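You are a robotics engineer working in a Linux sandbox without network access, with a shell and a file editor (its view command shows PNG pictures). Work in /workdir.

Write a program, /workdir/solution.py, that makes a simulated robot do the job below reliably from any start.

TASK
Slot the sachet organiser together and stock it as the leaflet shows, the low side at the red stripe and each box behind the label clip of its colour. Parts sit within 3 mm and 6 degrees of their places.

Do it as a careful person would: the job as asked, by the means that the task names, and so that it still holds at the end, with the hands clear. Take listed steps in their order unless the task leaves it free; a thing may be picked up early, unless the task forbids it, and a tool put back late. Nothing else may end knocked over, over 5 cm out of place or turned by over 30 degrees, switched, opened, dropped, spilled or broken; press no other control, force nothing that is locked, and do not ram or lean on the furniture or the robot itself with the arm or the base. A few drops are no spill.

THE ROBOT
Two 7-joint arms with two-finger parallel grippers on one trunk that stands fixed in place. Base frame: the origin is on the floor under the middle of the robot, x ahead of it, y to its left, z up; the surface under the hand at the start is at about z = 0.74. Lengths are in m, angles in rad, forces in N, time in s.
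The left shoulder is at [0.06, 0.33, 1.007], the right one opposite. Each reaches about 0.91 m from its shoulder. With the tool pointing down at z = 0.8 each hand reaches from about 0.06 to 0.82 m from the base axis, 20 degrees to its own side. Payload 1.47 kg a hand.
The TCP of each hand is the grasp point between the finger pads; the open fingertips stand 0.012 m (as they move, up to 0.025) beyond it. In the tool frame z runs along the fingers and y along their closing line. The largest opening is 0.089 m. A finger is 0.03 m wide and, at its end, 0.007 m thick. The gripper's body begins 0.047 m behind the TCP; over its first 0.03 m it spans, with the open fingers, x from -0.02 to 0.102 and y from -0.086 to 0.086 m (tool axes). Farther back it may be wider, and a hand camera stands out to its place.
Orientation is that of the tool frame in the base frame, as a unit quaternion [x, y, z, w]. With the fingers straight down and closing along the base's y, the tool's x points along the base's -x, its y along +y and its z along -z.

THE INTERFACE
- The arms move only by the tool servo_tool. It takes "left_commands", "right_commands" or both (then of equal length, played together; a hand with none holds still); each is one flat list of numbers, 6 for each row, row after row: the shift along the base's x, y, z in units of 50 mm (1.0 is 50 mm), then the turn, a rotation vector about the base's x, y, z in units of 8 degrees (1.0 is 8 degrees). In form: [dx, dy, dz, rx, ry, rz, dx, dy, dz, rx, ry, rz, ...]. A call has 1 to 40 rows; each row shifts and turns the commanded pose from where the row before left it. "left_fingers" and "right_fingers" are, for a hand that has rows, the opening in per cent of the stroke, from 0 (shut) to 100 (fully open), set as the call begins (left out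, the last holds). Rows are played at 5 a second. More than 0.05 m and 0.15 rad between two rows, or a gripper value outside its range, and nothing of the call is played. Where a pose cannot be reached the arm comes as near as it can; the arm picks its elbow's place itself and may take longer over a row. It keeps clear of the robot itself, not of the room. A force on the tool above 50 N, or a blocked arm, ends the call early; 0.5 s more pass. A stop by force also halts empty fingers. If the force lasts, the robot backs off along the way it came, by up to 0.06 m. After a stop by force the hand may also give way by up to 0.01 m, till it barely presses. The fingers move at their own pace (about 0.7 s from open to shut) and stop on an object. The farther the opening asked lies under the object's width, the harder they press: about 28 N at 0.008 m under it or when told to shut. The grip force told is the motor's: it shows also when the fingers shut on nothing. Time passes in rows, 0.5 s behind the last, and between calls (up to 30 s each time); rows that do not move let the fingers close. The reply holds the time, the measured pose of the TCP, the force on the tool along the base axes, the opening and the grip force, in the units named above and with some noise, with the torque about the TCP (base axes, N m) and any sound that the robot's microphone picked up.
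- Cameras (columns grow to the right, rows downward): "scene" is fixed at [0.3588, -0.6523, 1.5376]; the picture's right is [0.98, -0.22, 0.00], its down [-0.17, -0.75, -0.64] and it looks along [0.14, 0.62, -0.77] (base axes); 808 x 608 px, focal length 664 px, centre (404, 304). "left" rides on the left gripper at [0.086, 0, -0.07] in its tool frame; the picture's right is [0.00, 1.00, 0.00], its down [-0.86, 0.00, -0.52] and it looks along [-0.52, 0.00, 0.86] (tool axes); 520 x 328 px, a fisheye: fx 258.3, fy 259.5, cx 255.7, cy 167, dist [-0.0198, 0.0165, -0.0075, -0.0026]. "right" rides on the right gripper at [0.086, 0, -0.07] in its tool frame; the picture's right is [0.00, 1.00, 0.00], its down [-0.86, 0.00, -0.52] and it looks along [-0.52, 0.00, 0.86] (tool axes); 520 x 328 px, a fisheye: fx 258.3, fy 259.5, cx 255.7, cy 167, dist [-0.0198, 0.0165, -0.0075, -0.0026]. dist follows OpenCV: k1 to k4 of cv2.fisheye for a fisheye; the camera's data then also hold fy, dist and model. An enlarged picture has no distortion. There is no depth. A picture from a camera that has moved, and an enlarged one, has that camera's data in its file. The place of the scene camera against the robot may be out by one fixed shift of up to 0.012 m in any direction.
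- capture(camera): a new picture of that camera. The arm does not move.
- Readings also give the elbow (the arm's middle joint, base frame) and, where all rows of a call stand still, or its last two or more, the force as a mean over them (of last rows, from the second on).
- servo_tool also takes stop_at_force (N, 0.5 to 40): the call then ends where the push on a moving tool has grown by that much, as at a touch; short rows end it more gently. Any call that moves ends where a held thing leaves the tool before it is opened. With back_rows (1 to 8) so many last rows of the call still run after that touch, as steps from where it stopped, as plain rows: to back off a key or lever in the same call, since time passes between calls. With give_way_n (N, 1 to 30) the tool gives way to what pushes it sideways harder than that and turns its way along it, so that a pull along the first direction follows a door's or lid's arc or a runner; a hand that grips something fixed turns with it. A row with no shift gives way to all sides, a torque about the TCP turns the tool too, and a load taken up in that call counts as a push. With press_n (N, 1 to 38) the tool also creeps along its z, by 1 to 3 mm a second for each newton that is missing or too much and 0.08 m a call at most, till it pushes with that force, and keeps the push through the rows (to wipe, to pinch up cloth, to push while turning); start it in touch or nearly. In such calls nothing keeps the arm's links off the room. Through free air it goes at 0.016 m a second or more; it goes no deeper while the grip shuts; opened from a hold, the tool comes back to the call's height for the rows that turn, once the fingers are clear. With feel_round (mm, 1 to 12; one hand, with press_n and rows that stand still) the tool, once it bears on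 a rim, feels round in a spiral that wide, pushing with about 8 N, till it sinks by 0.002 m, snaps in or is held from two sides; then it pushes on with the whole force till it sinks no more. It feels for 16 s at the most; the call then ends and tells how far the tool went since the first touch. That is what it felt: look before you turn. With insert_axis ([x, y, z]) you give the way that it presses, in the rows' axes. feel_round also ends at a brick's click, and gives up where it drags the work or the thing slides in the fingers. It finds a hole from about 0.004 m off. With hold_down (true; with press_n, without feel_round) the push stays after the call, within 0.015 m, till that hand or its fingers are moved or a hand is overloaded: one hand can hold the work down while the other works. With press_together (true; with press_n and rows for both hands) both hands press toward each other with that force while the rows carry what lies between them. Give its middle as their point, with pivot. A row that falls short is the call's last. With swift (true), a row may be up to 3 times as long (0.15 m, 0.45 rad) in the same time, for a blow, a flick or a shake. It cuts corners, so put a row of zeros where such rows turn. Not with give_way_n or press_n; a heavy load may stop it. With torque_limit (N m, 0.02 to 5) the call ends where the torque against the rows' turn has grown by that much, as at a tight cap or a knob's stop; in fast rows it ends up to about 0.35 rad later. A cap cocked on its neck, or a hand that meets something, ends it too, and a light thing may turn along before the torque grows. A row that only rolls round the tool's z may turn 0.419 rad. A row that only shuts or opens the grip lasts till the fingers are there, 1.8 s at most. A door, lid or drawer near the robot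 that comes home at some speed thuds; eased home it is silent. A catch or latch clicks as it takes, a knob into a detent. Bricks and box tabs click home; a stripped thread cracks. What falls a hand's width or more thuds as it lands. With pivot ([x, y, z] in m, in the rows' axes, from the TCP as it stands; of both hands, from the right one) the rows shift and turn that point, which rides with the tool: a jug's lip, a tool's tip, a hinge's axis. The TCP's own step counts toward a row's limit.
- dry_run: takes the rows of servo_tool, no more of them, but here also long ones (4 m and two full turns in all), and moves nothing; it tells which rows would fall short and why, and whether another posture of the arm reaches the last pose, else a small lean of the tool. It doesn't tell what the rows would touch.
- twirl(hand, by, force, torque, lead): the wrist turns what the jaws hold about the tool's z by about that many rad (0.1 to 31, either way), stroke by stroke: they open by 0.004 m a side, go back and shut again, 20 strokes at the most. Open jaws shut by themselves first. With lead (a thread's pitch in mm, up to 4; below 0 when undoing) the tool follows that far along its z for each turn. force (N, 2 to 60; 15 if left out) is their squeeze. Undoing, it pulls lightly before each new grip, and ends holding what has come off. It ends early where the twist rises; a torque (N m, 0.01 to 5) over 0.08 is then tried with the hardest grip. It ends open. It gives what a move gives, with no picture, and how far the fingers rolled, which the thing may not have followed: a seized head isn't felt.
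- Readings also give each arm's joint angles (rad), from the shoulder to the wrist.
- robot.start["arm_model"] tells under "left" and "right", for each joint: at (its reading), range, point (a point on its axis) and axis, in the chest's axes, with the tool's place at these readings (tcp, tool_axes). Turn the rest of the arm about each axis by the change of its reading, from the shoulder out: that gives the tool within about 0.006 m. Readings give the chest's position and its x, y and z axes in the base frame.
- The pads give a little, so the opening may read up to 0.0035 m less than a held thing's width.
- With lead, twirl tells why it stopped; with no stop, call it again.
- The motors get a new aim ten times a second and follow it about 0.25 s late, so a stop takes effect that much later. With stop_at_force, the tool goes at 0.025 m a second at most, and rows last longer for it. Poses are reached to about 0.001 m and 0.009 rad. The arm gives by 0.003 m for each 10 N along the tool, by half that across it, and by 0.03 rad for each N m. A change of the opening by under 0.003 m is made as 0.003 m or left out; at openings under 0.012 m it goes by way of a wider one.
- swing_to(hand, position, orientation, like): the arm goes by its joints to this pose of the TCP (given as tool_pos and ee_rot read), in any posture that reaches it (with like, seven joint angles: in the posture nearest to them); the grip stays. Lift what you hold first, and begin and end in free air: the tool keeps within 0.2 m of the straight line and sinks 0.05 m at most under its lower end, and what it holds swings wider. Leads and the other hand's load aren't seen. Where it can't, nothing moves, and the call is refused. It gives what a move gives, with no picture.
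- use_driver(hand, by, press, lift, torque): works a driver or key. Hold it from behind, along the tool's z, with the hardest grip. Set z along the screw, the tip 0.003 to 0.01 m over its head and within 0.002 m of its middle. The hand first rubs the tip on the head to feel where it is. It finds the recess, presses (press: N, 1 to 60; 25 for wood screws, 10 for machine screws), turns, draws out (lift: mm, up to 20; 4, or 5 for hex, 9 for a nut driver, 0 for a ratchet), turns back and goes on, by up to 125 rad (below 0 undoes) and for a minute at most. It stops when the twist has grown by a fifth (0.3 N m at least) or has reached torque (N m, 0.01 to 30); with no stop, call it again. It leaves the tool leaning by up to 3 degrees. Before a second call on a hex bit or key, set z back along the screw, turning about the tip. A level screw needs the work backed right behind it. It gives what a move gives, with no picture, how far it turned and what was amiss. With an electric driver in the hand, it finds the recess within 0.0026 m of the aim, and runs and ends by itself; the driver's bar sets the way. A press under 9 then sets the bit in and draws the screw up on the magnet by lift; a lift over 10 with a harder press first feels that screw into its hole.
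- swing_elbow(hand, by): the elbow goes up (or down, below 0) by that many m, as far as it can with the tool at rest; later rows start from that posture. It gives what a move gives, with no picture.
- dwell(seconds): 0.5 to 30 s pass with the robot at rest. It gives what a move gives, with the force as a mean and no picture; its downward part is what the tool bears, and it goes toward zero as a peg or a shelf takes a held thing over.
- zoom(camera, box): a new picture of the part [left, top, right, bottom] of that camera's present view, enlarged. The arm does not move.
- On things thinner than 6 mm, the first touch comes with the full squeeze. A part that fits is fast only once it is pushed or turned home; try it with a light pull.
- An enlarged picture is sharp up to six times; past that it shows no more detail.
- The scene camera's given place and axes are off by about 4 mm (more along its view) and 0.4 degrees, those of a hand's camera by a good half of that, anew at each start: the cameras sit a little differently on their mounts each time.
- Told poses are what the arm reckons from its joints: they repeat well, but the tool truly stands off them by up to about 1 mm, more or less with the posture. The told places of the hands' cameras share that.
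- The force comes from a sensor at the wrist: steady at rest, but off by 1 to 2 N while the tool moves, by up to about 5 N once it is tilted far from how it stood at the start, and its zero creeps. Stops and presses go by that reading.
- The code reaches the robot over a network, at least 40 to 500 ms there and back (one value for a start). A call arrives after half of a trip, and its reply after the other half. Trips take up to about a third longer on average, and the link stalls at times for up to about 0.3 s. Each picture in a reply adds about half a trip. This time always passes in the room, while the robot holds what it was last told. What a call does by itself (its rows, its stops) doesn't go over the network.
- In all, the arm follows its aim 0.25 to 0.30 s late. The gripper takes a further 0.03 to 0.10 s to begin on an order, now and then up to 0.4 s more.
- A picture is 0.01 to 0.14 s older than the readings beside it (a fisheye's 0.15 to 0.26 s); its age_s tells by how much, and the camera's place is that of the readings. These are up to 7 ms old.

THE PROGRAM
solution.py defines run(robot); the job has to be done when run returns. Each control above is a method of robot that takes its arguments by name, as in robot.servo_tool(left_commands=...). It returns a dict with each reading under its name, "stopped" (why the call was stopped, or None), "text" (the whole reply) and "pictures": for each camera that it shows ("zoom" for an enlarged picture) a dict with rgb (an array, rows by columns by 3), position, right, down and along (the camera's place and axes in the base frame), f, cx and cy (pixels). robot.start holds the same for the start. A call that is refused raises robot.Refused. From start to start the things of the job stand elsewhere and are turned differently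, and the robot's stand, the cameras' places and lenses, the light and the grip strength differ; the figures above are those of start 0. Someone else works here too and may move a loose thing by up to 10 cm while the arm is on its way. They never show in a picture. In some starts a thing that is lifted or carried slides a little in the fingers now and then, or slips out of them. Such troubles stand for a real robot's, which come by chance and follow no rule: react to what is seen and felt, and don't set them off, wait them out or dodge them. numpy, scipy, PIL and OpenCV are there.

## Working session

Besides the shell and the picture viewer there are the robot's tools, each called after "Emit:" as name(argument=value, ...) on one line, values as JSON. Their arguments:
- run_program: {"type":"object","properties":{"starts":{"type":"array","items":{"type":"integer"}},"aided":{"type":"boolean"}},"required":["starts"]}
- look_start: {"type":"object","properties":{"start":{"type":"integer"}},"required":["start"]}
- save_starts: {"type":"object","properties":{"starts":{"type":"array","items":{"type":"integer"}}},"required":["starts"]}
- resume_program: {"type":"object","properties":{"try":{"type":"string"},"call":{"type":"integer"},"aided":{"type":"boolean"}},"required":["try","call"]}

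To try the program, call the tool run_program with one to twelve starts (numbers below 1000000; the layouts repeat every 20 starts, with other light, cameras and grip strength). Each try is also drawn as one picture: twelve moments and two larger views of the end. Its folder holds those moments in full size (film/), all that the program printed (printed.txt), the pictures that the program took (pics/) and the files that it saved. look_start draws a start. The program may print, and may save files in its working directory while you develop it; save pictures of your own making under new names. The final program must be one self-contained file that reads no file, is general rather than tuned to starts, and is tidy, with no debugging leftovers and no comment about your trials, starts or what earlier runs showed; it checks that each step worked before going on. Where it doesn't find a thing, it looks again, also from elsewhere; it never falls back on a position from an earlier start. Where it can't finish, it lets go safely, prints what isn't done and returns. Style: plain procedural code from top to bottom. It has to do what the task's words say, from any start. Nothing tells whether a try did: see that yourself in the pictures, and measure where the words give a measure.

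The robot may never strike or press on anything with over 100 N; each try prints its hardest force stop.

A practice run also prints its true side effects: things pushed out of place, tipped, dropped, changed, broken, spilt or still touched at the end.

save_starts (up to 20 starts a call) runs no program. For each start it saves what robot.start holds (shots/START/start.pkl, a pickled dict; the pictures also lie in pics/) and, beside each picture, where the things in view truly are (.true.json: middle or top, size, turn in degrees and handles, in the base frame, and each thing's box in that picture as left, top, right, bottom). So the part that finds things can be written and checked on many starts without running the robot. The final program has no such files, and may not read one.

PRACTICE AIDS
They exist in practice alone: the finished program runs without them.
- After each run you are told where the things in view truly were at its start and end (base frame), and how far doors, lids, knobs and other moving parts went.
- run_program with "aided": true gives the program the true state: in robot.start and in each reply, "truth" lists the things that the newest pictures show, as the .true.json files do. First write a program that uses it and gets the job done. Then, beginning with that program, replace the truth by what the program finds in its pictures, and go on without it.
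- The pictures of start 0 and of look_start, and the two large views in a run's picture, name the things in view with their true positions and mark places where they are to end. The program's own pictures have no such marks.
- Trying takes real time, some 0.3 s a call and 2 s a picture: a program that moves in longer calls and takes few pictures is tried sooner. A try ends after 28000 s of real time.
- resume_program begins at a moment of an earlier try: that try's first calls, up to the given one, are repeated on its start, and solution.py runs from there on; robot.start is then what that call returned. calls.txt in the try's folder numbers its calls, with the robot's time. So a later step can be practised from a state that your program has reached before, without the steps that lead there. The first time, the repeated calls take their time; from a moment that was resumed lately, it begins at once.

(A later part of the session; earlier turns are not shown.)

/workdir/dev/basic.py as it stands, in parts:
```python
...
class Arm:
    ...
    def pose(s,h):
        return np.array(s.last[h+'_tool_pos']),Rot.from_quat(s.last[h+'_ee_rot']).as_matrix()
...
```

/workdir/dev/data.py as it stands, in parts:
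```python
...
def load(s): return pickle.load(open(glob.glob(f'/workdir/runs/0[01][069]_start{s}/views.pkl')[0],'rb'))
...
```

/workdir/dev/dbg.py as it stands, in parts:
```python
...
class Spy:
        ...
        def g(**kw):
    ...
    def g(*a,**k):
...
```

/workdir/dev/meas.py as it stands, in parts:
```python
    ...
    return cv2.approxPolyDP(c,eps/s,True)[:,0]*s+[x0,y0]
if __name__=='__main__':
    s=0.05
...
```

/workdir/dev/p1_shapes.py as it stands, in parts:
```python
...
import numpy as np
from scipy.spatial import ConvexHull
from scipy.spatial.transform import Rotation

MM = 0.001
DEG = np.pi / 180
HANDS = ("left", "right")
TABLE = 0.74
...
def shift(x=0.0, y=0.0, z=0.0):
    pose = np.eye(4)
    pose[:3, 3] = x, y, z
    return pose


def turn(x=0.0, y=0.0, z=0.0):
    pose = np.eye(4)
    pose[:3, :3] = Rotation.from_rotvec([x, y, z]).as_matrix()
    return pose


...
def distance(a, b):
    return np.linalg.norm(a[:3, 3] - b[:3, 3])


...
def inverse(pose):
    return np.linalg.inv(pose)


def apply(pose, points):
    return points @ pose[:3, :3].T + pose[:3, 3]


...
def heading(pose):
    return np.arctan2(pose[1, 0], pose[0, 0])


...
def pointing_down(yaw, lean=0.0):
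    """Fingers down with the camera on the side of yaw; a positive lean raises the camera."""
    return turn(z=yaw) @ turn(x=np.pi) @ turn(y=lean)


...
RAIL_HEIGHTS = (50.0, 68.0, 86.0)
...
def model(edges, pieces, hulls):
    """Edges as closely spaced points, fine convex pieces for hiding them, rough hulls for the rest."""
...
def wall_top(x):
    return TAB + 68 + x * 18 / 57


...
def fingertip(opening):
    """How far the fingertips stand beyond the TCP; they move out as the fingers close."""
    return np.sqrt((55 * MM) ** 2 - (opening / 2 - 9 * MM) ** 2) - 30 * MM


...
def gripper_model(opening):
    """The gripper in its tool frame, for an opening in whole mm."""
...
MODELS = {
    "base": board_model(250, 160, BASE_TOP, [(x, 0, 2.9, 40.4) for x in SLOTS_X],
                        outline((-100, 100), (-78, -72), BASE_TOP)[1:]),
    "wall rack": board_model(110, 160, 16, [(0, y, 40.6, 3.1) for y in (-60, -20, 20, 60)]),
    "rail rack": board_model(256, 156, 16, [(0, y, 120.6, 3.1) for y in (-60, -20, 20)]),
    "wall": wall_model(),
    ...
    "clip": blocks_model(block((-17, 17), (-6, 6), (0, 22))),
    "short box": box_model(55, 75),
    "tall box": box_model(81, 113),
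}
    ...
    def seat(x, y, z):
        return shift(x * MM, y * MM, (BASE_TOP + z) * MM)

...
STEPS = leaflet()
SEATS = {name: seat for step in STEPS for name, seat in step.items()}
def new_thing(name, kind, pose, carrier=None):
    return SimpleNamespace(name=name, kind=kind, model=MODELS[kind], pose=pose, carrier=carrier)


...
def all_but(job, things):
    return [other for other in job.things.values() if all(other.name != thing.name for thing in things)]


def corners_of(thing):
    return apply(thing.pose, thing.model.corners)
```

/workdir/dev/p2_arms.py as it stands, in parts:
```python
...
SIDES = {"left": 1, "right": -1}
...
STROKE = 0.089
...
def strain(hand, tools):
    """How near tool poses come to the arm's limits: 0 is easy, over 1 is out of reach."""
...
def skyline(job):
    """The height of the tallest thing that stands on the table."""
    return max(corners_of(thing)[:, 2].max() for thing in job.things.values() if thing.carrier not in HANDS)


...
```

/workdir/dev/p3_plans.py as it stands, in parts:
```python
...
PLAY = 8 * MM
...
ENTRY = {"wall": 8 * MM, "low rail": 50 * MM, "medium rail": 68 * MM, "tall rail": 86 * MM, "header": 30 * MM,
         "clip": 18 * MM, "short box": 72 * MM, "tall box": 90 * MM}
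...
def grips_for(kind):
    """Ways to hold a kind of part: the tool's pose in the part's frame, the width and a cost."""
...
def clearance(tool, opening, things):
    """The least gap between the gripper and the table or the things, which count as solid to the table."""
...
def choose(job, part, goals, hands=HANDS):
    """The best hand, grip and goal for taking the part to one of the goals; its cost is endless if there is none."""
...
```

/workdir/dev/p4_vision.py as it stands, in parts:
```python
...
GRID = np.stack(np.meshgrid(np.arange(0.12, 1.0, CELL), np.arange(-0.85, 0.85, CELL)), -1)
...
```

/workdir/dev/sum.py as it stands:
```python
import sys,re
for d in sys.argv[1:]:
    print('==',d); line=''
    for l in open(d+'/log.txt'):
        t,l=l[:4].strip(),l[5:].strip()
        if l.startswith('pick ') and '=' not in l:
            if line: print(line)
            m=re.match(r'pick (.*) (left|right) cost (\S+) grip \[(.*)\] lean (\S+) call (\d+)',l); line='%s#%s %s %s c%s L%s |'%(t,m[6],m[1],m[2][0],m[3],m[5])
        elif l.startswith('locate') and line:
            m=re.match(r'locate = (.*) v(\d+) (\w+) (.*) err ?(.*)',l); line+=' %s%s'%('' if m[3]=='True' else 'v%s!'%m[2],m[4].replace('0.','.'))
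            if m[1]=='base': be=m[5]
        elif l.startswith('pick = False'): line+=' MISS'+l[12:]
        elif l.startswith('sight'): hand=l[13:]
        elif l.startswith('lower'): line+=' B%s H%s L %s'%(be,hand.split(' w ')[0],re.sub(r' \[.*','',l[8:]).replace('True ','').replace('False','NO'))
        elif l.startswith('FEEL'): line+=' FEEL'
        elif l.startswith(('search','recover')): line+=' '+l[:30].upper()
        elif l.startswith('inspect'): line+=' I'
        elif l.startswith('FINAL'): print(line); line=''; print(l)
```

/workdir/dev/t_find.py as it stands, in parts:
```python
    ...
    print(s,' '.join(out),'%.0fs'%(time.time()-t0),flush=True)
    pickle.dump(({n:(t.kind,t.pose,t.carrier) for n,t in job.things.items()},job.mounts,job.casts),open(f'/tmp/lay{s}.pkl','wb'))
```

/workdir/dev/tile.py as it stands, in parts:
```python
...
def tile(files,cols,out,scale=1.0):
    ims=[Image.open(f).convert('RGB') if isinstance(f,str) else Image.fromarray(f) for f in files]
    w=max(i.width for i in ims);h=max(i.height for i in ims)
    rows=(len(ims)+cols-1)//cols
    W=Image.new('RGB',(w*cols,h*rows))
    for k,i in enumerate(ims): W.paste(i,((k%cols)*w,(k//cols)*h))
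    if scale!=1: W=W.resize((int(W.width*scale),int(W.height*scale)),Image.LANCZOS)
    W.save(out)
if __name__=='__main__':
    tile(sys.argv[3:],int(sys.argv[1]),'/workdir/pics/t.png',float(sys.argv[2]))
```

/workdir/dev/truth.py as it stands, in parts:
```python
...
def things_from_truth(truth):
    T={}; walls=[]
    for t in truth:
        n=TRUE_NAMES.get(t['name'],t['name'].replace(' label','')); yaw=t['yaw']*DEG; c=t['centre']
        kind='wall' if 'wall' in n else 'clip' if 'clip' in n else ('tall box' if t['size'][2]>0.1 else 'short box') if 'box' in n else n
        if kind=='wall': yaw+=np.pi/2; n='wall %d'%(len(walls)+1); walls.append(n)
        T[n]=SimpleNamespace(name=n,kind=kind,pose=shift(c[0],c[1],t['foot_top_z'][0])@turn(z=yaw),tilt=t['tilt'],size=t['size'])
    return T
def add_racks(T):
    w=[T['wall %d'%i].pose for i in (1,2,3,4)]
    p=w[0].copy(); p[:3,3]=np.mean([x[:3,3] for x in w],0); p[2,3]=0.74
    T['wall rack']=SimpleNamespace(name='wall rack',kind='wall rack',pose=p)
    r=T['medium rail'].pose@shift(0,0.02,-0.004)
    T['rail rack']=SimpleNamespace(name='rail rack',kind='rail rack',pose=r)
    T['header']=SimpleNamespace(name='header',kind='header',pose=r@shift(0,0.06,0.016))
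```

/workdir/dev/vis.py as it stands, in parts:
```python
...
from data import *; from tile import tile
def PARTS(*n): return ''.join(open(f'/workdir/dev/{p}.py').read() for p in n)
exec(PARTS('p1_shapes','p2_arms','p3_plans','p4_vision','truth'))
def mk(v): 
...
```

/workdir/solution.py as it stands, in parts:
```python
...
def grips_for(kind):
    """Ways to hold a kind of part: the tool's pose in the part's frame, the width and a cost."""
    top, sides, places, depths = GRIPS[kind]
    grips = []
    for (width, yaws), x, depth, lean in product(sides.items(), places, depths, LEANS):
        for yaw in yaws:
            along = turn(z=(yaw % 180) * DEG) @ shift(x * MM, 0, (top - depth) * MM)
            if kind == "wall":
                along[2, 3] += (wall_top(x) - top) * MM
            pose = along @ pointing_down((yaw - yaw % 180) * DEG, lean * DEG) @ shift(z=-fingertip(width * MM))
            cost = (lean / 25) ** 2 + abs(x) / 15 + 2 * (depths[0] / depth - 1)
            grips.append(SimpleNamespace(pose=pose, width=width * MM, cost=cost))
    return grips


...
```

View /workdir/start0/pics/000_scene.png

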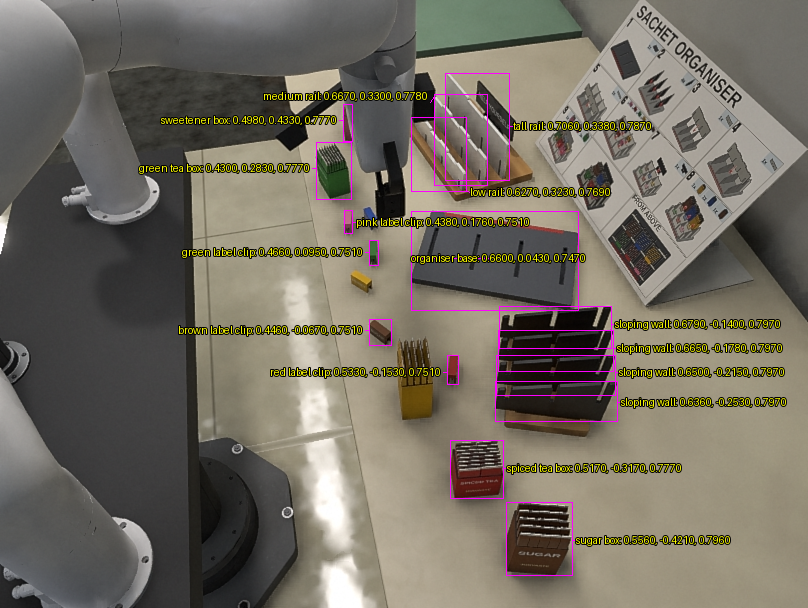

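```bash
cd /workdir; cat > dev/t_plan.py <<'EOF'
import json,glob,time,pickle,os,sys
exec(''.join(open(f'/workdir/dev/{p}.py').read() for p in ('p1_shapes','p2_arms','p3_plans','truth')))
def layout(st):
    for s in (st+40,st+20,st):
        if os.path.exists(f'/tmp/lay{s}.pkl'):
            try:
                L=pickle.load(open(f'/tmp/lay{s}.pkl','rb'))[0]
                T={n:new_thing(n,k,p,c) for n,(k,p,c) in L.items()}
                if len(T)==23 and all(abs(t.pose[0,3])<2 for t in T.values()): return T,'found'
            except Exception as e: pass
    for f in glob.glob(f'shots/{st}/pics/*scene.true.json'):
        d=json.load(open(f)); d=d if isinstance(d,list) else d.get('things',d)
    T=things_from_truth(d); add_racks(T)
    for n,k,p in (('blue clip','clip',(0.33,0.1)),('yellow clip','clip',(0.33,-0.1)),('blue box','tall box',(0.4,0.55)),('yellow box','tall box',(0.35,-0.3))):
        T[n]=SimpleNamespace(name=n,kind=k,pose=shift(*p,0.74)@turn(z=st))
    return {n:new_thing(n,t.kind,t.pose) for n,t in T.items()},'truth'
if __name__=='__main__':
  for st in [int(x) for x in sys.argv[1:]] or range(20):
    T,how=layout(st)
    job=SimpleNamespace(things=T,hand='right',filled={}); out=[]; t0=time.time(); B=T['base'].pose
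    for step in STEPS:
        todo=list(step)
        while todo:
            plans={}
            for name in todo:
                part=T[name.replace('slot','wall')]; g=B@SEATS[name]
                plans[name]=choose(job,part,[g] if part.kind=='wall' else [g,g@turn(z=np.pi)])
            name=max(plans,key=lambda n:plans[n].cost); b=plans[name]; todo.remove(name); b.part.pose=B@SEATS[name]
            if b.cost==np.inf: out.append(name+':NONE')
            else:
                job.hand=b.hand
                if b.cost>4: out.append('%s:%.0f'%(name,b.cost))
    print(st,how,'(%.3f %.3f %.0f)'%(B[0,3],B[1,3],heading(B)/DEG),'%.1fs'%(time.time()-t0),' '.join(out),flush=True)
EOF
python3 dev/t_plan.py
```

```text
0 found (0.658 0.042 154) 4.6s slot 1:6 green box:10 red box:8 pink box:5
1 found (0.503 -0.021 -176) 8.1s red clip:7 red box:5 green box:5
2 found (0.492 -0.101 -96) 8.6s pink box:5 green box:5
3 truth (0.523 0.021 -111) 6.2s red box:5 green box:5
4 found (0.627 -0.030 94) 6.3s green box:5 red box:6 pink box:6
5 truth (0.528 0.062 96) 6.8s green box:5 pink box:5
6 found (0.636 0.030 172) 5.8s slot 1:NONE red clip:NONE brown box:7 red box:6 green box:6 pink box:5
7 truth (0.489 -0.086 1) 20.0s brown clip:NONE blue clip:NONE yellow clip:7 green box:5 pink box:5
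8 found (0.577 -0.075 -121) 7.4s tall rail:11 header:NONE pink box:4 red box:5 green box:5
9 truth (0.517 -0.027 -84) 8.3s pink box:5 green box:5
10 truth (0.656 0.054 -105) 5.2s tall rail:6 brown box:NONE green box:4 red box:5 pink box:5
11 truth (0.623 0.007 4) 5.6s slot 4:6 pink box:10 red box:5 green box:5
12 found (0.681 0.029 74) 3.9s slot 4:NONE low rail:NONE pink clip:NONE red box:8 green box:8 pink box:7
13 found (0.384 0.088 -94) 8.2s red box:5 green box:5
14 truth (0.582 0.051 -177) 7.0s pink box:5 green box:5
15 truth (0.555 -0.109 6) 7.0s green clip:4 red box:5 pink box:5
16 found (0.563 -0.018 57) 6.9s pink clip:10 pink box:5 red box:5 green box:5
17 truth (0.559 -0.064 -79) 7.6s red box:4 pink box:5 green box:5
18 truth (0.473 -0.018 -180) 9.8s yellow clip:7 red box:5 pink box:5
19 found (0.571 -0.122 -174) 7.8s red clip:NONE pink box:4 red box:5 green box:5
```

```bash
cd /workdir; cat > /tmp/why.py <<'EOF'
import sys; sys.argv=sys.argv[:1]
src=open('/workdir/dev/t_plan.py').read().split("if __name__")[0]; exec(src)
def why(job,part,goals):
    grips=grips_for(part.kind); poses=np.array([g.pose for g in grips]); others=all_but(job,[part]); out=[]
    for hand in HANDS:
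        pk=np.maximum(strain(hand,part.pose@poses),strain(hand,shift(z=.03)@part.pose@poses))
        pc=np.array([clearance(part.pose@g.pose,g.width+2*PLAY,others) for g in grips])>0.5*MM
        s='%s pick: reach %d clear %d both %d minstrain %.2f'%(hand,(pk<1).sum(),pc.sum(),((pk<1)&pc).sum(),pk.min())
        for goal in goals:
            pt=np.maximum(strain(hand,goal@poses),strain(hand,shift(z=ENTRY[part.kind]+.005)@goal@poses))
            gc=np.array([clearance(goal@g.pose,g.width+4*MM,others) for g in grips])>0.5*MM
            s+=' | put: reach %d clear %d both %d min %.2f/%.2f'%((pt<1).sum(),gc.sum(),((pt<1)&gc).sum(),pt.min(),pt[gc].min(initial=9))
        out.append(s)
    print('  part at',part.pose[:3,3].round(3),'%.0f'%(heading(part.pose)/DEG),'goal',goals[0][:3,3].round(3),'%.0f'%(heading(goals[0])/DEG),len(grips)); print('   '+'\n   '.join(out))
for st in (6,8,10,12,19):
    T,how=layout(st); job=SimpleNamespace(things=T,hand='right',filled={}); B=T['base'].pose
    for step in STEPS:
        todo=list(step)
        while todo:
            plans={}
            for name in todo:
                part=T[name.replace('slot','wall')]; g=B@SEATS[name]
                plans[name]=choose(job,part,[g] if part.kind=='wall' else [g,g@turn(z=np.pi)])
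            name=max(plans,key=lambda n:plans[n].cost if plans[n].cost<1e9 else -1); b=plans[name]; todo.remove(name)
            if b.cost==np.inf:
                g=B@SEATS[name]; print(st,how,name); why(job,b.part,[g] if b.part.kind=='wall' else [g,g@turn(z=np.pi)])
            b.part.pose=B@SEATS[name]
EOF
python3 /tmp/why.py; tail -5 runs/016_start44/log.txt | cut -c1-300; cat runs/016_start44/printed.txt; grep -h "calibrate" runs/016_start44/log.txt; python3 - <<'EOF'
import pickle,glob,numpy as np
for r in ('016_start44','016_start50','010_start24'):
    fs=sorted(glob.glob(f'/workdir/runs/{r}/v/*.pkl'))
    for f in (fs[:1]+fs[-1:]):
        v=pickle.load(open(f,'rb')); print(r,[ (t['centre'],t['yaw']) for t in v['truth'] if 'base' in t['name']])
EOF
```

```text
6 found slot 1
  part at [ 0.62  -0.146  0.748] 32 goal [0.741 0.015 0.746] -98 96
   left pick: reach 26 clear 90 both 20 minstrain 0.76 | put: reach 0 clear 96 both 0 min 1.01/1.01
   right pick: reach 42 clear 90 both 42 minstrain 0.00 | put: reach 26 clear 96 both 26 min 0.35/0.35
6 found red clip
  part at [ 0.529 -0.209  0.74 ] 105 goal [0.644 0.087 0.786] 172 144
   left pick: reach 75 clear 1 both 1 minstrain 0.17 | put: reach 63 clear 122 both 63 min 0.00/0.00 | put: reach 63 clear 122 both 63 min 0.00/0.00
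   right pick: reach 144 clear 1 both 1 minstrain 0.00 | put: reach 69 clear 122 both 58 min 0.00/0.00 | put: reach 69 clear 122 both 58 min 0.00/0.00
8 found header
  part at [0.707 0.251 0.756] -103 goal [ 0.626 -0.105  0.813] -121 96
   left pick: reach 96 clear 96 both 96 minstrain 0.00 | put: reach 0 clear 96 both 0 min 1.03/1.03 | put: reach 0 clear 96 both 0 min 1.03/1.03
   right pick: reach 0 clear 96 both 0 minstrain 1.12 | put: reach 74 clear 96 both 74 min 0.00/0.00 | put: reach 74 clear 96 both 74 min 0.00/0.00
10 truth brown box
  part at [ 0.631 -0.388  0.74 ] -90 goal [0.702 0.115 0.754] -105 480
   left pick: reach 0 clear 480 both 0 minstrain 2.13 | put: reach 222 clear 152 both 42 min 0.00/0.00 | put: reach 222 clear 152 both 42 min 0.00/0.00
   right pick: reach 315 clear 480 both 315 minstrain 0.00 | put: reach 66 clear 152 both 20 min 0.28/0.62 | put: reach 66 clear 152 both 20 min 0.28/0.62
12 found slot 4
  part at [ 0.617 -0.295  0.748] 8 goal [0.709 0.131 0.746] 164 96
   left pick: reach 0 clear 93 both 0 minstrain 1.46 | put: reach 20 clear 96 both 20 min 0.00/0.00
   right pick: reach 28 clear 93 both 28 minstrain 0.00 | put: reach 10 clear 96 both 10 min 0.64/0.64
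12 found low rail
  part at [0.638 0.383 0.744] -104 goal [0.735 0.014 0.754] 74 160
   left pick: reach 160 clear 150 both 150 minstrain 0.00 | put: reach 0 clear 82 both 0 min 1.27/1.31 | put: reach 0 clear 82 both 0 min 1.27/1.31
   right pick: reach 0 clear 150 both 0 minstrain 1.06 | put: reach 50 clear 82 both 15 min 0.00/0.18 | put: reach 50 clear 82 both 15 min 0.00/0.18
12 found pink clip
  part at [0.509 0.295 0.74 ] 60 goal [0.755 0.082 0.786] 74 144
   left pick: reach 144 clear 0 both 0 minstrain 0.00 | put: reach 0 clear 121 both 0 min 1.31/1.31 | put: reach 0 clear 121 both 0 min 1.31/1.31
   right pick: reach 15 clear 0 both 0 minstrain 0.29 | put: reach 15 clear 121 both 4 min 0.65/0.72 | put: reach 15 clear 121 both 4 min 0.65/0.72
19 found red clip
  part at [ 0.432 -0.272  0.74 ] 90 goal [ 0.565 -0.065  0.786] -174 144
   left pick: reach 81 clear 0 both 0 minstrain 0.11 | put: reach 109 clear 122 both 98 min 0.00/0.00 | put: reach 109 clear 122 both 98 min 0.00/0.00
   right pick: reach 144 clear 0 both 0 minstrain 0.00 | put: reach 104 clear 122 both 102 min 0.00/0.00 | put: reach 104 clear 122 both 102 min 0.00/0.00
 717 put = True (-0.0 -2.6 0.0|0.7)
 717 inspect 
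 726  locate = base v88 True 0.48 err (-0.8 0.4 0.0|0.7)
 733 FINAL slot 1(0.4 -0.3 0.0|-1.0) slot 2(0.4 -0.4 0.0|-1.0) slot 3(-0.4 0.4 0.0|-1.0) slot 4(-0.4 0.3 0.0|-1.0) tall rail(1.0 0.1 0.0|0.0) medium rail(0.0 0.0 0.0|0.0) low rail(0.0 -0.1 0.0|0.0) green clip(-0.2 -0.2 0.0|-1.0) red clip(0.0 -0.1 0.0|0.0) pink clip(-0.9 -1.0 0.0|0.0) brown clip(0.8 
 733 real 1174 s, calls 337, views 88
Stopped, because no hand can bring the green box to its place. Not done: green box, red box, pink box
  32  calibrate = right 0.59 [ 0.55 -2.    0.68 -0.01  0.04  0.11] (-0.9 -0.7 0.0|0.5)
  46  calibrate = left 0.64 [ 2.57  0.88 -2.49  0.05 -0.18 -0.08] (0.1 -0.7 0.0|0.1)
016_start44 [([0.627, -0.032, 0.747], 94.0)]
016_start44 [([0.626, -0.032, 0.747], 94.0)]
016_start50 [([0.656, 0.054, 0.747], -105.0)]
016_start50 [([0.656, 0.054, 0.747], -105.0)]
```

```bash
cd /workdir; grep -h -B3 -A4 "left the tool" runs/01[3-6]*/log.txt | cut -c1-420; grep -l "left the tool" runs/*/*.txt; grep -h -A3 "left the tool" runs/00[78]_start9/*.txt | cut -c1-300 | head -20
```

```text
 105  locate = base v17 True 0.69 err (-0.2 0.1 0.0|0.2)
 105  sight = hand (-0.9 0.8 -0.9|0.4) w 4.7
 108  lower = 5.1 (-1.0 0.6 5.0|0.2) [ 0.2 -0.9 -0.7]
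 108  STOP call 44 servo_tool stopped in row 5 (right hand): the held thing left the tool; the commanded pose is now the measured one
 110 put = False (0.1 0.7 -27.9|0.4)
 110 recover wall 1 (0.0 0.9 -122.4|-0.1) w 0.0
 112  search wall 1
 120 FINAL slot 1(175.7 -45.6 2.0|84.0) slot 2(-0.4 -141.7 0.0|0.0) slot 3(-0.4 -70.7 0.0|0.0) slot 4(-0.4 0.3 0.0|0.0) tall rail(-23.3 -376.2 -10.0|-89.0) medium rail(16.9 -318.0 -10.0|-89.0) low rail(57.0 -260.7 -10.0|-89.0) green clip(195.6 -153.2 -46.0|73.0) red clip(168.1 166.5 -46.0|79.0) pink clip(34.9 -77.7 -46.0|-59.0) brown clip(206.2 126.9 -64.0|-90.0) brown box(290.7 332.1 -14.0|9.0) green box(200.3 -287.
--
 662  locate = brown box v77 True 0.66 err (-0.0 0.2 0.0|-0.3)
 672 pick = True (0.1 0.5 -0.2|-0.0) w 54.9
 672 put 
 672  STOP call 290 servo_tool stopped in row 11 (right hand): the held thing left the tool; the commanded pose is now the measured one
 674 put = False (41.8 33.5 0.0|-22.3)
 674 SKIP brown box (-8.3 -27.5 -162.1|12.0) w 0.0
 678 LANDED [{'name': 'sugar box', 'centre': [0.342, -0.354, 0.796], 'size': [0.056, 0.04, 0.113], 'yaw': 171.0, 'tilt': 0, 'foot_top_z': [0.74, 0.853]}] hand [ 0.359 -0.331  0.902] in base (178.2 323.1 0.0|-12.0)
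 690 pick blue box left cost 0.4 grip [  0.  -4. 106.] lean -10 call 298
runs/008_start9/log.txt
runs/013_start41/log.txt
runs/016_start41/log.txt
 swung stopped (right hand): the held thing left the tool; the commanded pose is now the measured one 0.0 [   2.3  -16.  -143.8] yaw 2 tilt 0
 hover [ -5.4 -57.  -89.1] yaw -16 tilt 0 base [-0. -0.  0.] yaw 0 tilt 0
   None
  14:14.5[0, 0, 0] 9:9.0[0, 0, 0] 4:7.9[0, -1, 5] 2:7.6[-2, -2, 8] 0:4.5[-1, -2, 8] -2:4.5[-3, -4, 11] -4:4.5[-4, -5, 15]STOP
```

```bash
cd /workdir; python3 dev/sum.py runs/016_start48 runs/016_start42 | cut -c1-260; cat runs/016_start*/printed.txt
```

```text
== runs/016_start48
49#31 wall 4 r c0.7 L10 | .54 .51 .61 B(0.1 0.2 0.0|0.4) H(-1.3 -0.1 0.1|0.3) L h -0.3 (0.7 0.1 0.0|0.4)
107#46 wall 3 r c0.2 L10 | .58 .61 .45/.07 B(-0.3 0.3 0.0|0.6) H(0.6 -0.8 -0.9|0.3) L h -0.0 (0.3 -0.6 0.0|-0.4)
134#60 wall 2 r c0.2 L10 | .52 .60 .55 B(0.2 0.9 0.0|0.4) H(1.6 -0.2 0.8|0.5) L h -0.2 (0.5 -0.3 0.0|0.4)
160#74 wall 1 r c0.0 L0 | .53 .45 .52 B(0.4 0.9 0.0|0.4) H(1.5 0.6 0.6|-0.3) L h -0.5 (1.5 -0.4 0.0|0.4) I .51
193#94 tall rail r c10.5 L-30 | .63 .56 .56 B(1.2 0.8 0.0|0.8) H(1.8 -0.9 -0.3|-0.2) L h 0.1 (1.5 0.4 0.0|-0.2) I .52
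231#114 medium rail l c0.3 L0 | .40/.39 .39 .60 .56 B(-0.5 -0.6 0.0|0.7) H(0.6 -0.1 0.2|0.5) L h -0.4 (0.3 -0.1 0.0|0.7) I .46
280#136 low rail l c0.2 L0 | v42!.29/.09 .06 SEARCH RAIL RACK .48 MISS (26.8 55.6 -258.8|-26.7) w 16.1
301#145 low rail l c0.0 L0 | v46!.29/.11 .06 SEARCH RAIL RACK .51 MISS (26.6 53.9 -259.4|-26.6) w 16.1
319#153 low rail l c0.0 L0 | v50!.30/.10 .10 SEARCH RAIL RACK .51 MISS (25.7 53.3 -259.0|-26.8) w 16.1
338#161 low rail l c0.0 L0 | v54!.28/.11 .09 SEARCH RAIL RACK .43/.43 .26 MISS (26.6 54.0 -259.1|-26.4) w 16.1
358#169 low rail l c0.0 L0 | v58!.29/.11 .07 SEARCH RAIL RACK .50 MISS (26.7 53.7 -259.3|-26.6) w 16.1
385#177 low rail l c0.0 L0 | .30/.11 .06 .48 .56 B(-0.1 0.1 0.0|0.5) H(-0.6 0.3 -0.1|-0.4) L h -0.3 (0.2 1.0 0.0|0.5)
FINAL slot 1(0.3 -0.2 0.0|0.0) slot 2(-0.0 -0.5 0.0|0.0) slot 3(0.5 -0.3 0.0|0.0) slot 4(-0.3 0.2 0.0|0.0) tall rail(0.5 0.5 0.0|0.0) medium rail(0.9 0.5 0.0|0.0) low rail(-1.0 0.4 0.0|0.0) green clip(197.7 -101.4 -46.0|8.0) red clip(206.2 -10.4 -46.0|45.0) pi
== runs/016_start42
51#31 wall 1 r c0.8 L0 | .63 .56 .76 B(0.4 -0.6 0.0|-0.5) H(-0.7 0.1 0.0|-0.3) L h -0.3 (-0.6 -0.6 0.0|-0.5)
112#46 wall 2 r c0.6 L0 | .60 .69 .68 B(0.5 -0.6 0.0|-0.4) H(-0.6 -0.1 -0.5|0.3) L h -0.0 (-0.6 -0.2 0.0|-0.4)
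139#60 wall 3 r c0.6 L0 | .63 .69 .64 B(0.6 -0.6 0.0|-0.4) H(-0.5 -0.3 -0.4|-0.3) L h -0.2 (-0.7 0.1 0.0|-0.4)
167#74 wall 4 r c0.0 L0 | .66 .65 .62 FEEL B(0.7 -0.4 0.0|-0.3) H(-0.2 -0.4 0.5|0.5) L h -0.4 (0.2 -0.4 0.0|-0.3) I .57
206#95 tall rail l c0.4 L10 | .48 .63 .63 B(1.1 -0.9 0.0|-0.0) H(0.2 0.3 0.4|0.0) L h -0.3 (-1.1 -0.6 -0.0|-0.0) I .57
254#117 medium rail l c0.2 L0 | .35/.36 .07 .62 .60 B(0.7 -1.8 0.0|-0.2) H(-0.5 -0.2 0.6|-0.0) L h -0.3 (0.6 -0.9 -0.0|-0.2) I .46
304#139 low rail l c0.2 L0 | v42!.29/.06 .06 SEARCH RAIL RACK .52 MISS (-12.3 59.2 -259.4|11.4) w 16.0
327#148 low rail l c0.0 L0 | v46!.28/.06 .05 SEARCH RAIL RACK .51 MISS (-11.8 59.8 -259.7|11.3) w 16.0
347#156 low rail l c0.0 L0 | v50!.30/.09 .06 SEARCH RAIL RACK .53 MISS (-12.4 61.1 -259.8|11.2) w 16.0
366#164 low rail l c0.0 L0 | .30/.08 .07 .58 .63 FEEL B(1.0 -2.2 0.0|-0.1) H(0.7 0.8 0.1|-0.1) L h -0.2 (-0.0 -3.8 -0.0|-0.1) tilt 1 I .47
423#186 yellow clip l c2.1 L0 | .86 .53 .62 B(0.9 -0.4 0.0|0.3) H L h -0.1 
460#201 red clip l c1.2 L10 | .79 .54 .49 B(1.5 -0.5 0.0|0.3) H(-0.2 0.1 0.3|0.3) L h 0.2 (-0.6 -0.9 -0.0|0.3)
489#215 blue clip l c1.1 L-10 | .86 .59 .60 FEEL B(1.3 -0.4 0.0|0.3) H L h -0.2 
526#230 pink clip l c1.1 L-10 | .85 .59 .57 B(1.0 -0.0 0.0|0.2) H(-0.9 -0.3 0.5|-0.5) L h -0.2 (0.6 0.4 -0.0|0.2)
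555#244 green clip l c1.0 L0 | .77 .68 .71 B(0.8 0.1 0.0|0.2) H(-1.2 0.3 0.4|0.3) L h -0.4 (-0.7 0.6 -0.0|0.2)
586#258 brown clip l c0.8 L0 | .72 .62 .67 B(0.8 0.5 0.0|0.4) H(-1.2 0.1 0.0|0.4) L h -0.2 (-0.9 1.2 0.0|0.4) I .45/.38 .36
631#279 header l c0.4 L10 | .66 .56 .58 B(1.6 -1.1 0.0|0.3) H L h 0.9  I .49
676#301 yellow box r c0.6 L-10 | .56 .56 .57 B(1.8 -0.6 0.0|0.0) H L h 0.3 
712#315 blue box l c2.7 L0 | .74 .58 .61 B(1.6 -0.6 0.0|0.4) H L h 0.3 
747#330 brown box r c2.7 L0 | .67 .46 .45/.04 B(1.3 -0.3 0.0|-0.1) H(-0.4 -2.3 -0.8|-0.1) L h 0.7 (1.0 -2.6 -0.0|-0.1) I .46
793#351 red box r c3.3 L-10 | .84 .62 .58 B(1.9 -0.6 0.0|0.0) H(-0.0 -0.3 -1.0|0.0) L h 0.7 (-0.9 1.4 -0.0|0.0)
830#365 pink box l c4.8 L-10 | .68 .58 .54 B(0.9 -0.9 0.0|0.3) H(0.3 -1.3 -0.9|0.4) L h 0.2 (1.1 -0.5 -0.0|0.3)
871#380 green box l c4.7 L-10 | .73 .58 .54 B(0.8 -0.0 0.0|0.3) H(0.6 0.1 -0.0|0.0) L h 0.3 (-1.3 0.9 -0.0|-0.7) I .44/.04
FINAL slot 1(-0.0 0.3 0.0|0.0) slot 2(-0.4 0.7 0.0|0.0) slot 3(0.3 0.3 0.0|0.0) slot 4(-0.1 0.7 0.0|0.0) tall rail(0.0 0.4 0.0|0.0) medium rail(-1.0 -0.1 0.0|0.0) low rail(-1.1 0.4 0.0|0.0) green clip(-1.6 -0.3 0.0|0.0) red clip(-1.1 0.4 0.0|0.0) pink clip(-0.
Stopped, because too many tries. Not done: red box
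Stopped, because no hand can bring the green box to its place. Not done: green box, red box, pink box
Stopped, because the pink box isn't to be found. Not done: slot 1, slot 2, slot 3, slot 4, tall rail, medium rail, low rail, green clip, red clip, pink clip, brown clip, blue clip, yellow clip, header, brown box, blue box, yellow box, green box, red box, pink box
Stopped, because too many tries. Not done: green clip, red clip, header, brown box, blue box, yellow box, green box, red box, pink box
Stopped, because too many tries. Not done: green clip, red clip, pink clip, brown clip, blue clip, yellow clip, header, brown box, blue box, yellow box, green box, red box, pink box
Stopped, because no hand can bring the brown box to its place. Not done: brown box, blue box, yellow box, green box, red box, pink box
```

```bash
cd /workdir; cat > /tmp/lay.py <<'EOF'
import sys; A=sys.argv[1:]
src=open('/workdir/dev/t_plan.py').read().split("if __name__")[0]; exec(src)
sys.path.insert(0,'/workdir/dev'); from tile import tile
ims=[]
for st in map(int,A):
    T,how=layout(st); im=np.full((420,780,3),255,np.uint8)
    px=lambda p:np.stack([390-p[...,1]*600,(0.92-p[...,0])*600],-1).round().astype(np.int32)
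    for n,t in T.items():
        c={'red':(220,0,0),'green':(0,160,0),'pink':(255,90,200),'brown':(130,80,30),'blue':(0,0,255),'yellow':(200,180,0)}.get(n.split()[0],(0,0,0))
        cv2.polylines(im,[cv2.convexHull(px(corners_of(t)))],True,c,1)
    cv2.line(im,*[tuple(map(int,q)) for q in px(apply(T['base'].pose,np.array([[-.1,-.075,0],[.1,-.075,0]])))],(255,0,0),2)
    cv2.putText(im,str(st),(5,20),0,0.7,(0,0,0)); ims.append(im)
tile(ims,2,'/workdir/pics/t.png')
EOF
python3 /tmp/lay.py 6 12 19 8
```

```text
(no output)
```

View /workdir/pics/t.png

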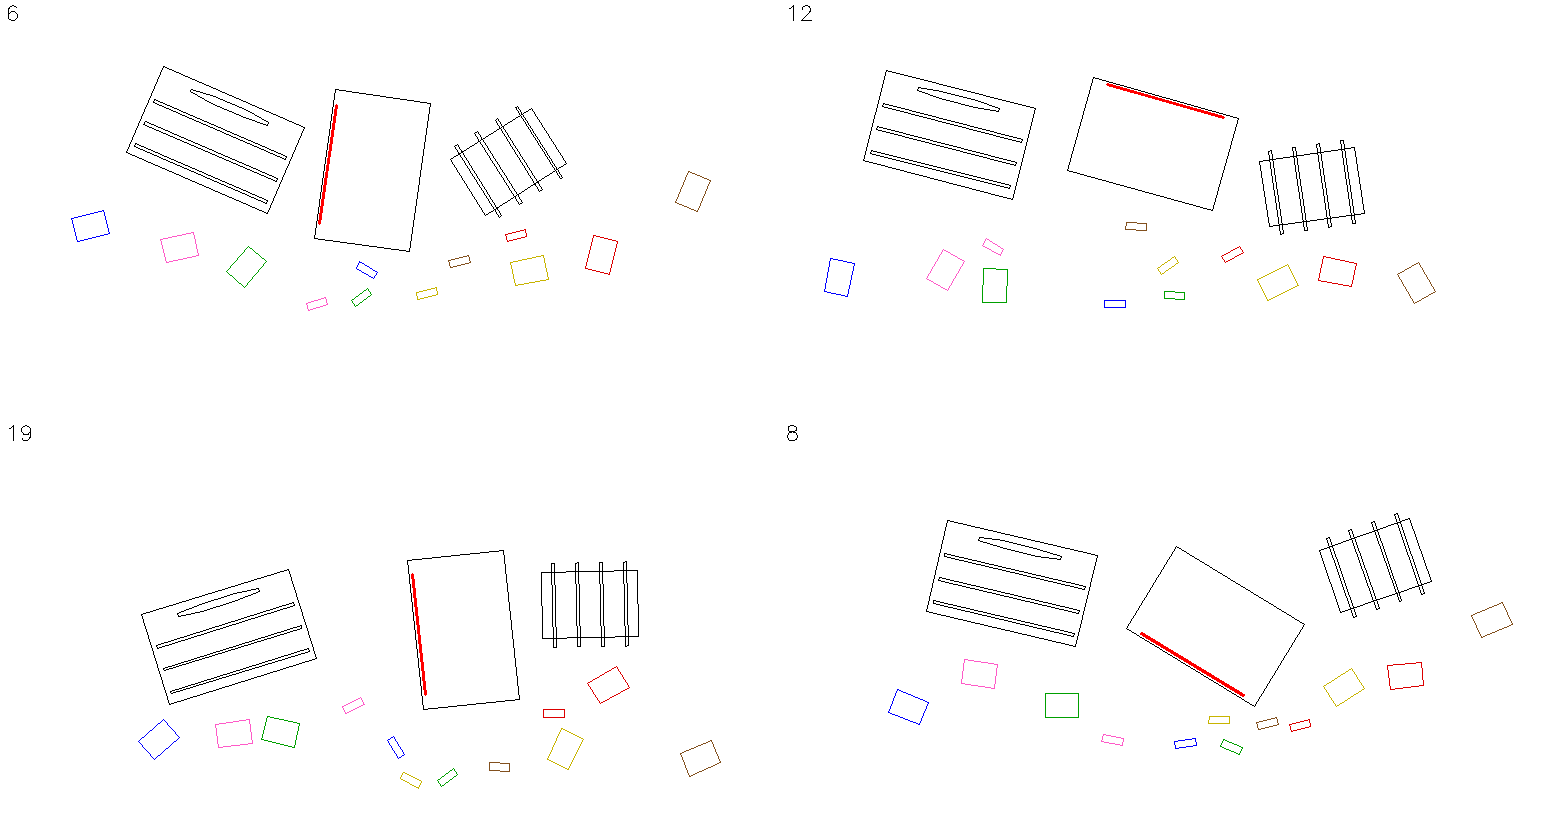

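```bash
cd /workdir; cp -r dev /tmp/dev_backup1; cat > dev/p3_plans.py <<'EOF'


# ---------------------------------------------------------------- choosing grips

# Grips from above: the top's height, the widths at turns of the jaws, places along the part
# and depths of the fingertips under the top, the best first.
TOP_GRIPS = {
    "wall": (wall_top(0), {0: 5}, (0, -25, 25, 45), (34, 26)),
    "low rail": (RAIL_HEIGHTS[0], {0: 5}, (0, -12, 12, -65, 65), (28, 20)),
    "medium rail": (RAIL_HEIGHTS[1], {0: 5}, (0, -12, 12, -65, 65), (28, 20)),
    "tall rail": (RAIL_HEIGHTS[2], {0: 5}, (0, -12, 12, -65, 65), (32, 24)),
    "header": (75, {0: 5}, (0, -20, 20, -50, 50), (32, 22)),
    "clip": (22, {0: 12, 90: 34}, (0, -8, 8), (18, 14, 10)),
    "short box": (75, {0: 40, 90: 56}, (0, -8, 8), (24, 18, 12, 8)),
    "tall box": (113, {0: 40, 90: 56}, (0, -8, 8), (28, 22, 16, 12, 8)),
}

# Where a plate that lies flat can be taken by its edges, and how wide it is there.
EDGE_GRIPS = {"wall": {-28: 72}, "low rail": {-35: 50, 35: 50}, "medium rail": {-35: 68, 35: 68},
              "tall rail": {-12: 81, 12: 81}, "header": {-15: 75, 15: 75}}

# How far over its seat a part first meets the organiser.
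ENTRY = {"wall": 8 * MM, "low rail": 50 * MM, "medium rail": 68 * MM, "tall rail": 86 * MM, "header": 30 * MM,
         "clip": 18 * MM, "short box": 72 * MM, "tall box": 90 * MM}
PLAY = 8 * MM


def top_grips(kind):
    top, widths, places, depths = TOP_GRIPS[kind]
    for (yaw, width), x, depth, lean in product(widths.items(), places, depths, range(-40, 41, 10)):
        z = (wall_top(x) if kind == "wall" else top) - depth
        tip = turn(z=yaw * DEG) @ shift(x * MM, 0, z * MM) @ pointing_down(0, lean * DEG)
        yield tip, width, abs(x) / 15 + 2 * (depths[0] / depth - 1)


def edge_grips(kind):
    for (x, width), side in product(EDGE_GRIPS[kind].items(), (-1, 1)):
        yield shift(x * MM, -1.3 * side * MM, width / 2 * MM) @ turn(x=side * np.pi / 2), width, 5


def corner_grips(kind):
    """Slanting grips on the corners of a block, with which it can be tipped from one face to the next."""
    height, widths = TOP_GRIPS[kind][:2]
    for (yaw, width), side, end, slant in product(widths.items(), (-1, 1), (-1, 1), np.array([30, 45, 60]) * DEG):
        sides = np.array([widths[90 - yaw], height])
        x, z = np.maximum(16 * np.array([np.cos(slant), np.sin(slant)]) + 1, sides - 24) - sides / 2
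        lean = -side * (slant if end > 0 else np.pi - slant)
        yield turn(z=yaw * DEG) @ shift(side * x * MM, 0, (height / 2 + end * z) * MM) @ pointing_down(0, lean), width, 5


@cache
def grips_for(kind):
    """Ways to hold a kind of part: the tool's pose in the part's frame, the width and a cost."""
    grips = []
    for tip, width, cost in [*top_grips(kind), *(edge_grips if kind in EDGE_GRIPS else corner_grips)(kind)]:
        for flip in (0, np.pi):
            pose = tip @ turn(z=flip) @ shift(z=-fingertip(width * MM))
            grip = SimpleNamespace(pose=pose, width=width * MM, opening=min(width * MM + 2 * PLAY, STROKE), cost=cost)
            if gap(points_of(pose, grip.opening), MODELS[kind].pieces) > MM:
                grips.append(grip)
    return grips


def points_of(tool, opening):
    return apply(tool, gripper_model(round(opening / MM)).points)


def gap(points, solids):
    """About how near the points come to any of some convex solids."""
    return min((points @ planes[:, :3].T + planes[:, 3]).max(1).min(initial=1) for planes in solids)


def crowding(room):
    return np.inf if room < 0.5 * MM else 4 * max(1 - room / (7 * MM), 0) ** 2


def efforts(hand, tools):
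    """The cost of holding the tool in each of the poses, endless where it can't or its camera hangs too low."""
    load, lean = strain(hand, tools), np.arccos(np.clip(-tools[..., 2, 2], -1, 1))
    return np.where((load < 1) & (tools[..., 2, 0] > -0.6), 2 * load ** 2 + (lean / (35 * DEG)) ** 2, np.inf)


def costs_at(job, part, pose, lift, closed):
    """For each hand and grip, the cost of going straight down by the lift to the part standing at a pose."""
    grips = grips_for(part.kind)
    tools = pose @ np.array([grip.pose for grip in grips])
    costs = np.array([np.maximum(efforts(hand, tools), efforts(hand, shift(z=lift) @ tools)) for hand in HANDS])
    costs[:, (np.abs(tools[:, 2, 1]) > 0.5) | (tools[:, 2, 2] > -0.4)] = np.inf
    around = [thing for thing in all_but(job, [part]) if distance(thing.pose, pose) < 0.35]
    solids = [planes @ inverse(thing.pose) for thing in around for planes in thing.model.hulls]
    solids = [planes[planes[:, 2] > -0.5] for planes in solids]
    for i in np.flatnonzero(costs.min(0) < np.inf):
        points = points_of(tools[i], grips[i].width + 4 * MM if closed else grips[i].opening)
        points = points[points[:, 2] < TABLE + 0.16]
        room = points[:, 2].min(initial=9) - TABLE
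        costs[:, i] += grips[i].cost / 2 + crowding(min(room, gap(points, solids)))
    return costs


def cheapest(costs):
    return np.unravel_index(np.argmin(costs), np.shape(costs))


def new_plan(part, cost, hand, grip, goal, way):
    return SimpleNamespace(part=part, cost=cost, hand=HANDS[hand], grip=grips_for(part.kind)[grip], goal=goal, way=way)


def directly(job, part, takes, goals, puts):
    """One hand takes the part to its seat."""
    costs = takes + puts + np.array([[0.2 * (hand != job.hand)] for hand in HANDS])
    goal, hand, grip = cheapest(costs)
    return new_plan(part, costs.min(), hand, grip, goals[goal], "directly")


def free_places(job, part):
    """The three roomiest places on the table among the things."""
    middles = np.array([thing.pose[:2, 3] for thing in job.things.values() if thing.carrier not in HANDS])
    points = GRID[::4, ::4].reshape(-1, 2)
    points = points[np.all((points > middles.min(0)) & (points < np.minimum(middles.max(0), (0.62, 1))), 1)]
    points = np.insert(points[np.abs(points[:, 1]) < 0.45], 2, TABLE + 5 * MM, 1)
    others = np.concatenate([apply(thing.pose, thing.model.points) for thing in all_but(job, [part])])
    room = cKDTree(others[:, :2]).query(points[:, :2])[0]
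    room = np.minimum(room, 0.09) - 0.05 * np.abs(points[:, 1])
    places = []
    for _ in range(3):
        places.append(shift(*points[room.argmax(), :2], TABLE))
        room[np.linalg.norm(points - points[room.argmax()], axis=1) < 0.15] = 0
    return places


def by_table(job, part, takes, puts):
    """A hand sets the part down where it can be taken better, upright or at least nearer to that."""
    plans = []
    for place, yaw, rest in product(free_places(job, part), np.arange(0, 360, 45) * DEG, rests(part.kind)):
        if rest[2, 2] > 0.9 or (part.pose[2, 2] < -0.9 and rest[2, 2] > -0.9):
            pose = place @ turn(z=yaw) @ rest
            there = costs_at(job, part, pose, 0.03, False)
            onward = min((there + puts).min(), 100)
            plans.append(new_plan(part, (takes + there).min() + onward, *cheapest(takes + there), pose, "by table"))
    return min(plans, key=lambda plan: plan.cost)


def by_hand(job, part, takes, goals, puts):
    """One hand takes the part and passes it, upright, to the other one, which takes it to its seat."""
    grips = grips_for(part.kind)
    poses = np.array([grip.pose for grip in grips])
    options = []
    for giver, x, yaw in product((0, 1), (0.36, 0.46), np.arange(0, 360, 30) * DEG):
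        meeting = shift(x, 0, skyline(job) + 0.07) @ turn(z=yaw)
        tools = meeting @ poses
        wrists = tools[:, 1, 3] - 0.2 * tools[:, 1, 2]
        there = [efforts(hand, tools) + np.where(wrists * SIDES[hand] > 0.02, 0, np.inf) for hand in HANDS]
        costs = (takes[giver] + there[giver])[:, None] + puts[:, 1 - giver].min(0) + there[1 - giver]
        options += [(costs[a, b], giver, a, b, meeting) for a, b in np.argwhere(costs < np.inf)]
    for cost, giver, a, b, meeting in sorted(options, key=lambda option: option[0]):
        if side_by_side(part.kind, a, b):
            plan = new_plan(part, cost, giver, a, meeting, "by hand")
            plan.then = new_plan(part, cost, 1 - giver, b, goals[puts[:, 1 - giver, b].argmin()], "directly")
            return plan
    return new_plan(part, np.inf, 0, 0, None, "by hand")


@cache
def side_by_side(kind, a, b):
    """Whether two hands have room for each other with these two grips on a part."""
    first, second = (grips_for(kind)[i] for i in (a, b))
    if distance(first.pose @ shift(z=-0.2), second.pose @ shift(z=-0.2)) < 0.2:
        return False
    solids = gripper_model(round(first.opening / MM)).hulls @ inverse(first.pose)
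    return gap(points_of(second.pose, second.opening), solids) > 0.015


def choose(job, part, goals):
    """The best plan for bringing the part to one of the goals; its cost is endless if there is none."""
    takes = costs_at(job, part, part.pose, 0.03, False)
    puts = np.array([costs_at(job, part, goal, ENTRY[part.kind] + 5 * MM, True) for goal in goals])
    plan = directly(job, part, takes, goals, puts)
    if plan.cost > 12 and takes.min() < np.inf and puts.min() < np.inf:
        relay = by_hand(job, part, takes, goals, puts) if part.kind in EDGE_GRIPS else by_table(job, part, takes, puts)
        relay.cost += 8
        plan = min(plan, relay, key=lambda option: option.cost)
    return plan
EOF
python3 - <<'EOF'
p='/workdir/dev/p1_shapes.py'; s=open(p).read()
s=s.replace("from scipy.spatial import ConvexHull\n","from scipy.spatial import ConvexHull, cKDTree\n")
s=s.replace('''def corners_of(thing):
    return apply(thing.pose, thing.model.corners)
''','''def corners_of(thing):
    return apply(thing.pose, thing.model.corners)


def rests(kind):
    """The poses in which a kind of part can rest on a level top, with its middle over the origin."""
    corners = MODELS[kind].corners
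    tips = [turn(), turn(x=np.pi / 2), turn(x=-np.pi / 2)] if "rail" in kind or kind in ("wall", "header") else [
        turn(), turn(x=np.pi / 2), turn(y=np.pi / 2), turn(x=np.pi)]
    turned = [apply(tip, corners) for tip in tips]
    return [shift(*-(points.min(0) + points.max(0) * (1, 1, 0)) / (2, 2, 1)) @ tip for tip, points in zip(tips, turned)]
''')
open(p,'w').write(s)
p='/workdir/dev/t_plan.py'; s=open(p).read()
s=s.replace("('p1_shapes','p2_arms','p3_plans','truth')","('p1_shapes','p2_arms','p3_plans','p4_vision','truth')")
s=s.replace("if b.cost>4: out.append('%s:%.0f'%(name,b.cost))","if b.cost>7: out.append('%s:%.0f%s'%(name,b.cost,'' if b.way=='directly' else '/'+b.way))")
open(p,'w').write(s)
EOF
(OMP_NUM_THREADS=1 python3 dev/t_plan.py 6 8 19 4 > /tmp/a.txt 2>&1 &  OMP_NUM_THREADS=1 python3 dev/t_plan.py 10 12 0 7 >/tmp/b.txt 2>&1; wait); cat /tmp/a.txt /tmp/b.txt
```

```text
6 found (0.636 0.030 172) 36.2s slot 1:15/by hand red clip:10/by table
8 found (0.577 -0.075 -121) 35.2s tall rail:11 header:8
19 found (0.571 -0.122 -174) 38.2s red clip:10/by table
4 found (0.627 -0.030 94) 28.7s 
10 truth (0.656 0.054 -105) 37.5s brown box:8/by table
12 found (0.681 0.029 74) 30.1s slot 4:NONE low rail:12/by hand pink clip:18/by table red box:8 green box:8 pink box:7
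0 found (0.658 0.042 154) 27.4s green box:10 red box:8
Traceback (most recent call last):
  File "/workdir/dev/t_plan.py", line 27, in <module>
    plans[name]=choose(job,part,[g] if part.kind=='wall' else [g,g@turn(z=np.pi)])
                ~~~~~~^^^^^^^^^^^^^^^^^^^^^^^^^^^^^^^^^^^^^^^^^^^^^^^^^^^^^^^^^^^^
  File "<string>", line 643, in choose
  File "<string>", line 564, in costs_at
  File "<string>", line 538, in gap
ValueError: min() iterable argument is empty
```

```bash
cd /workdir; sed -i 's/    return min((points @ planes\[:, :3\].T + planes\[:, 3\]).max(1).min(initial=1) for planes in solids)/    return min([1] + [(points @ planes[:, :3].T + planes[:, 3]).max(1).min(initial=1) for planes in solids])/' dev/p3_plans.py; cat > /tmp/why.py <<'EOF'
import sys; sys.argv=sys.argv[:1]
src=open('/workdir/dev/t_plan.py').read().split("if __name__")[0]; exec(src)
T,how=layout(12); job=SimpleNamespace(things=T,hand='right',filled={}); B=T['base'].pose
def desc(g): return '(x%.0f z%.0f d%.0f c%+d)'%(g.pose[0,3]*1e3+g.pose[0,2]*24.6,g.pose[2,3]*1e3+g.pose[2,2]*24.6,np.arcsin(-g.pose[0,2])/DEG,np.sign(g.pose[0,0]))
for w in (1,2,3,4):
    part=T['wall %d'%w]; g=B@SEATS['slot 4']; G=grips_for('wall')
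    takes=costs_at(job,part,part.pose,0.03,False); puts=costs_at(job,part,g,0.013,True)
    for n,c in (('take',takes),('put',puts)):
        for h in (0,1):
            if w==4 or n=='take': print(w,n,HANDS[h],(c[h]<99).sum(),' '.join(desc(G[i])+'%.1f'%c[h,i] for i in np.argsort(c[h])[:14] if c[h,i]<99 and w==4))
    p=choose(job,part,[g]); print(p.cost,p.way)
EOF
python3 /tmp/why.py
```

```text
1 take left 34 
1 take right 25 
14.222626208626778 by hand
2 take left 17 
2 take right 23 
15.254762913979707 by hand
3 take left 1 
3 take right 23 
17.731566927896996 by hand
4 take left 0 
4 take right 23 (x0 z50 d-0 c+1)0.3 (x-0 z42 d-10 c+1)0.5 (x0 z50 d10 c+1)0.6 (x-0 z50 d-10 c+1)0.7 (x0 z42 d-0 c+1)0.8 (x25 z50 d-10 c+1)1.1 (x-25 z42 d-0 c+1)1.1 (x25 z58 d-0 c+1)1.1 (x25 z58 d-10 c+1)1.4 (x25 z58 d10 c+1)1.4 (x-25 z42 d10 c+1)1.4 (x25 z50 d-0 c+1)1.6 (x-25 z34 d-10 c+1)1.6 (x45 z56 d-10 c+1)1.7
4 put left 19 (x0 z42 d-0 c-1)0.3 (x0 z50 d10 c-1)0.4 (x0 z50 d-0 c-1)0.7 (x25 z50 d-0 c-1)0.8 (x-25 z34 d10 c-1)0.9 (x25 z58 d-0 c-1)1.1 (x25 z58 d10 c-1)1.2 (x-25 z42 d10 c-1)1.2 (x45 z56 d-0 c-1)1.5 (x45 z64 d-0 c-1)1.8 (x45 z64 d10 c-1)1.9 (x-25 z34 d-0 c-1)2.1 (x45 z56 d-10 c-1)2.1 (x25 z50 d-10 c-1)2.2
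4 put right 3 (x45 z64 d30 c-1)3.6 (x45 z64 d30 c+1)3.6 (x45 z64 d40 c-1)3.6
inf directly
```

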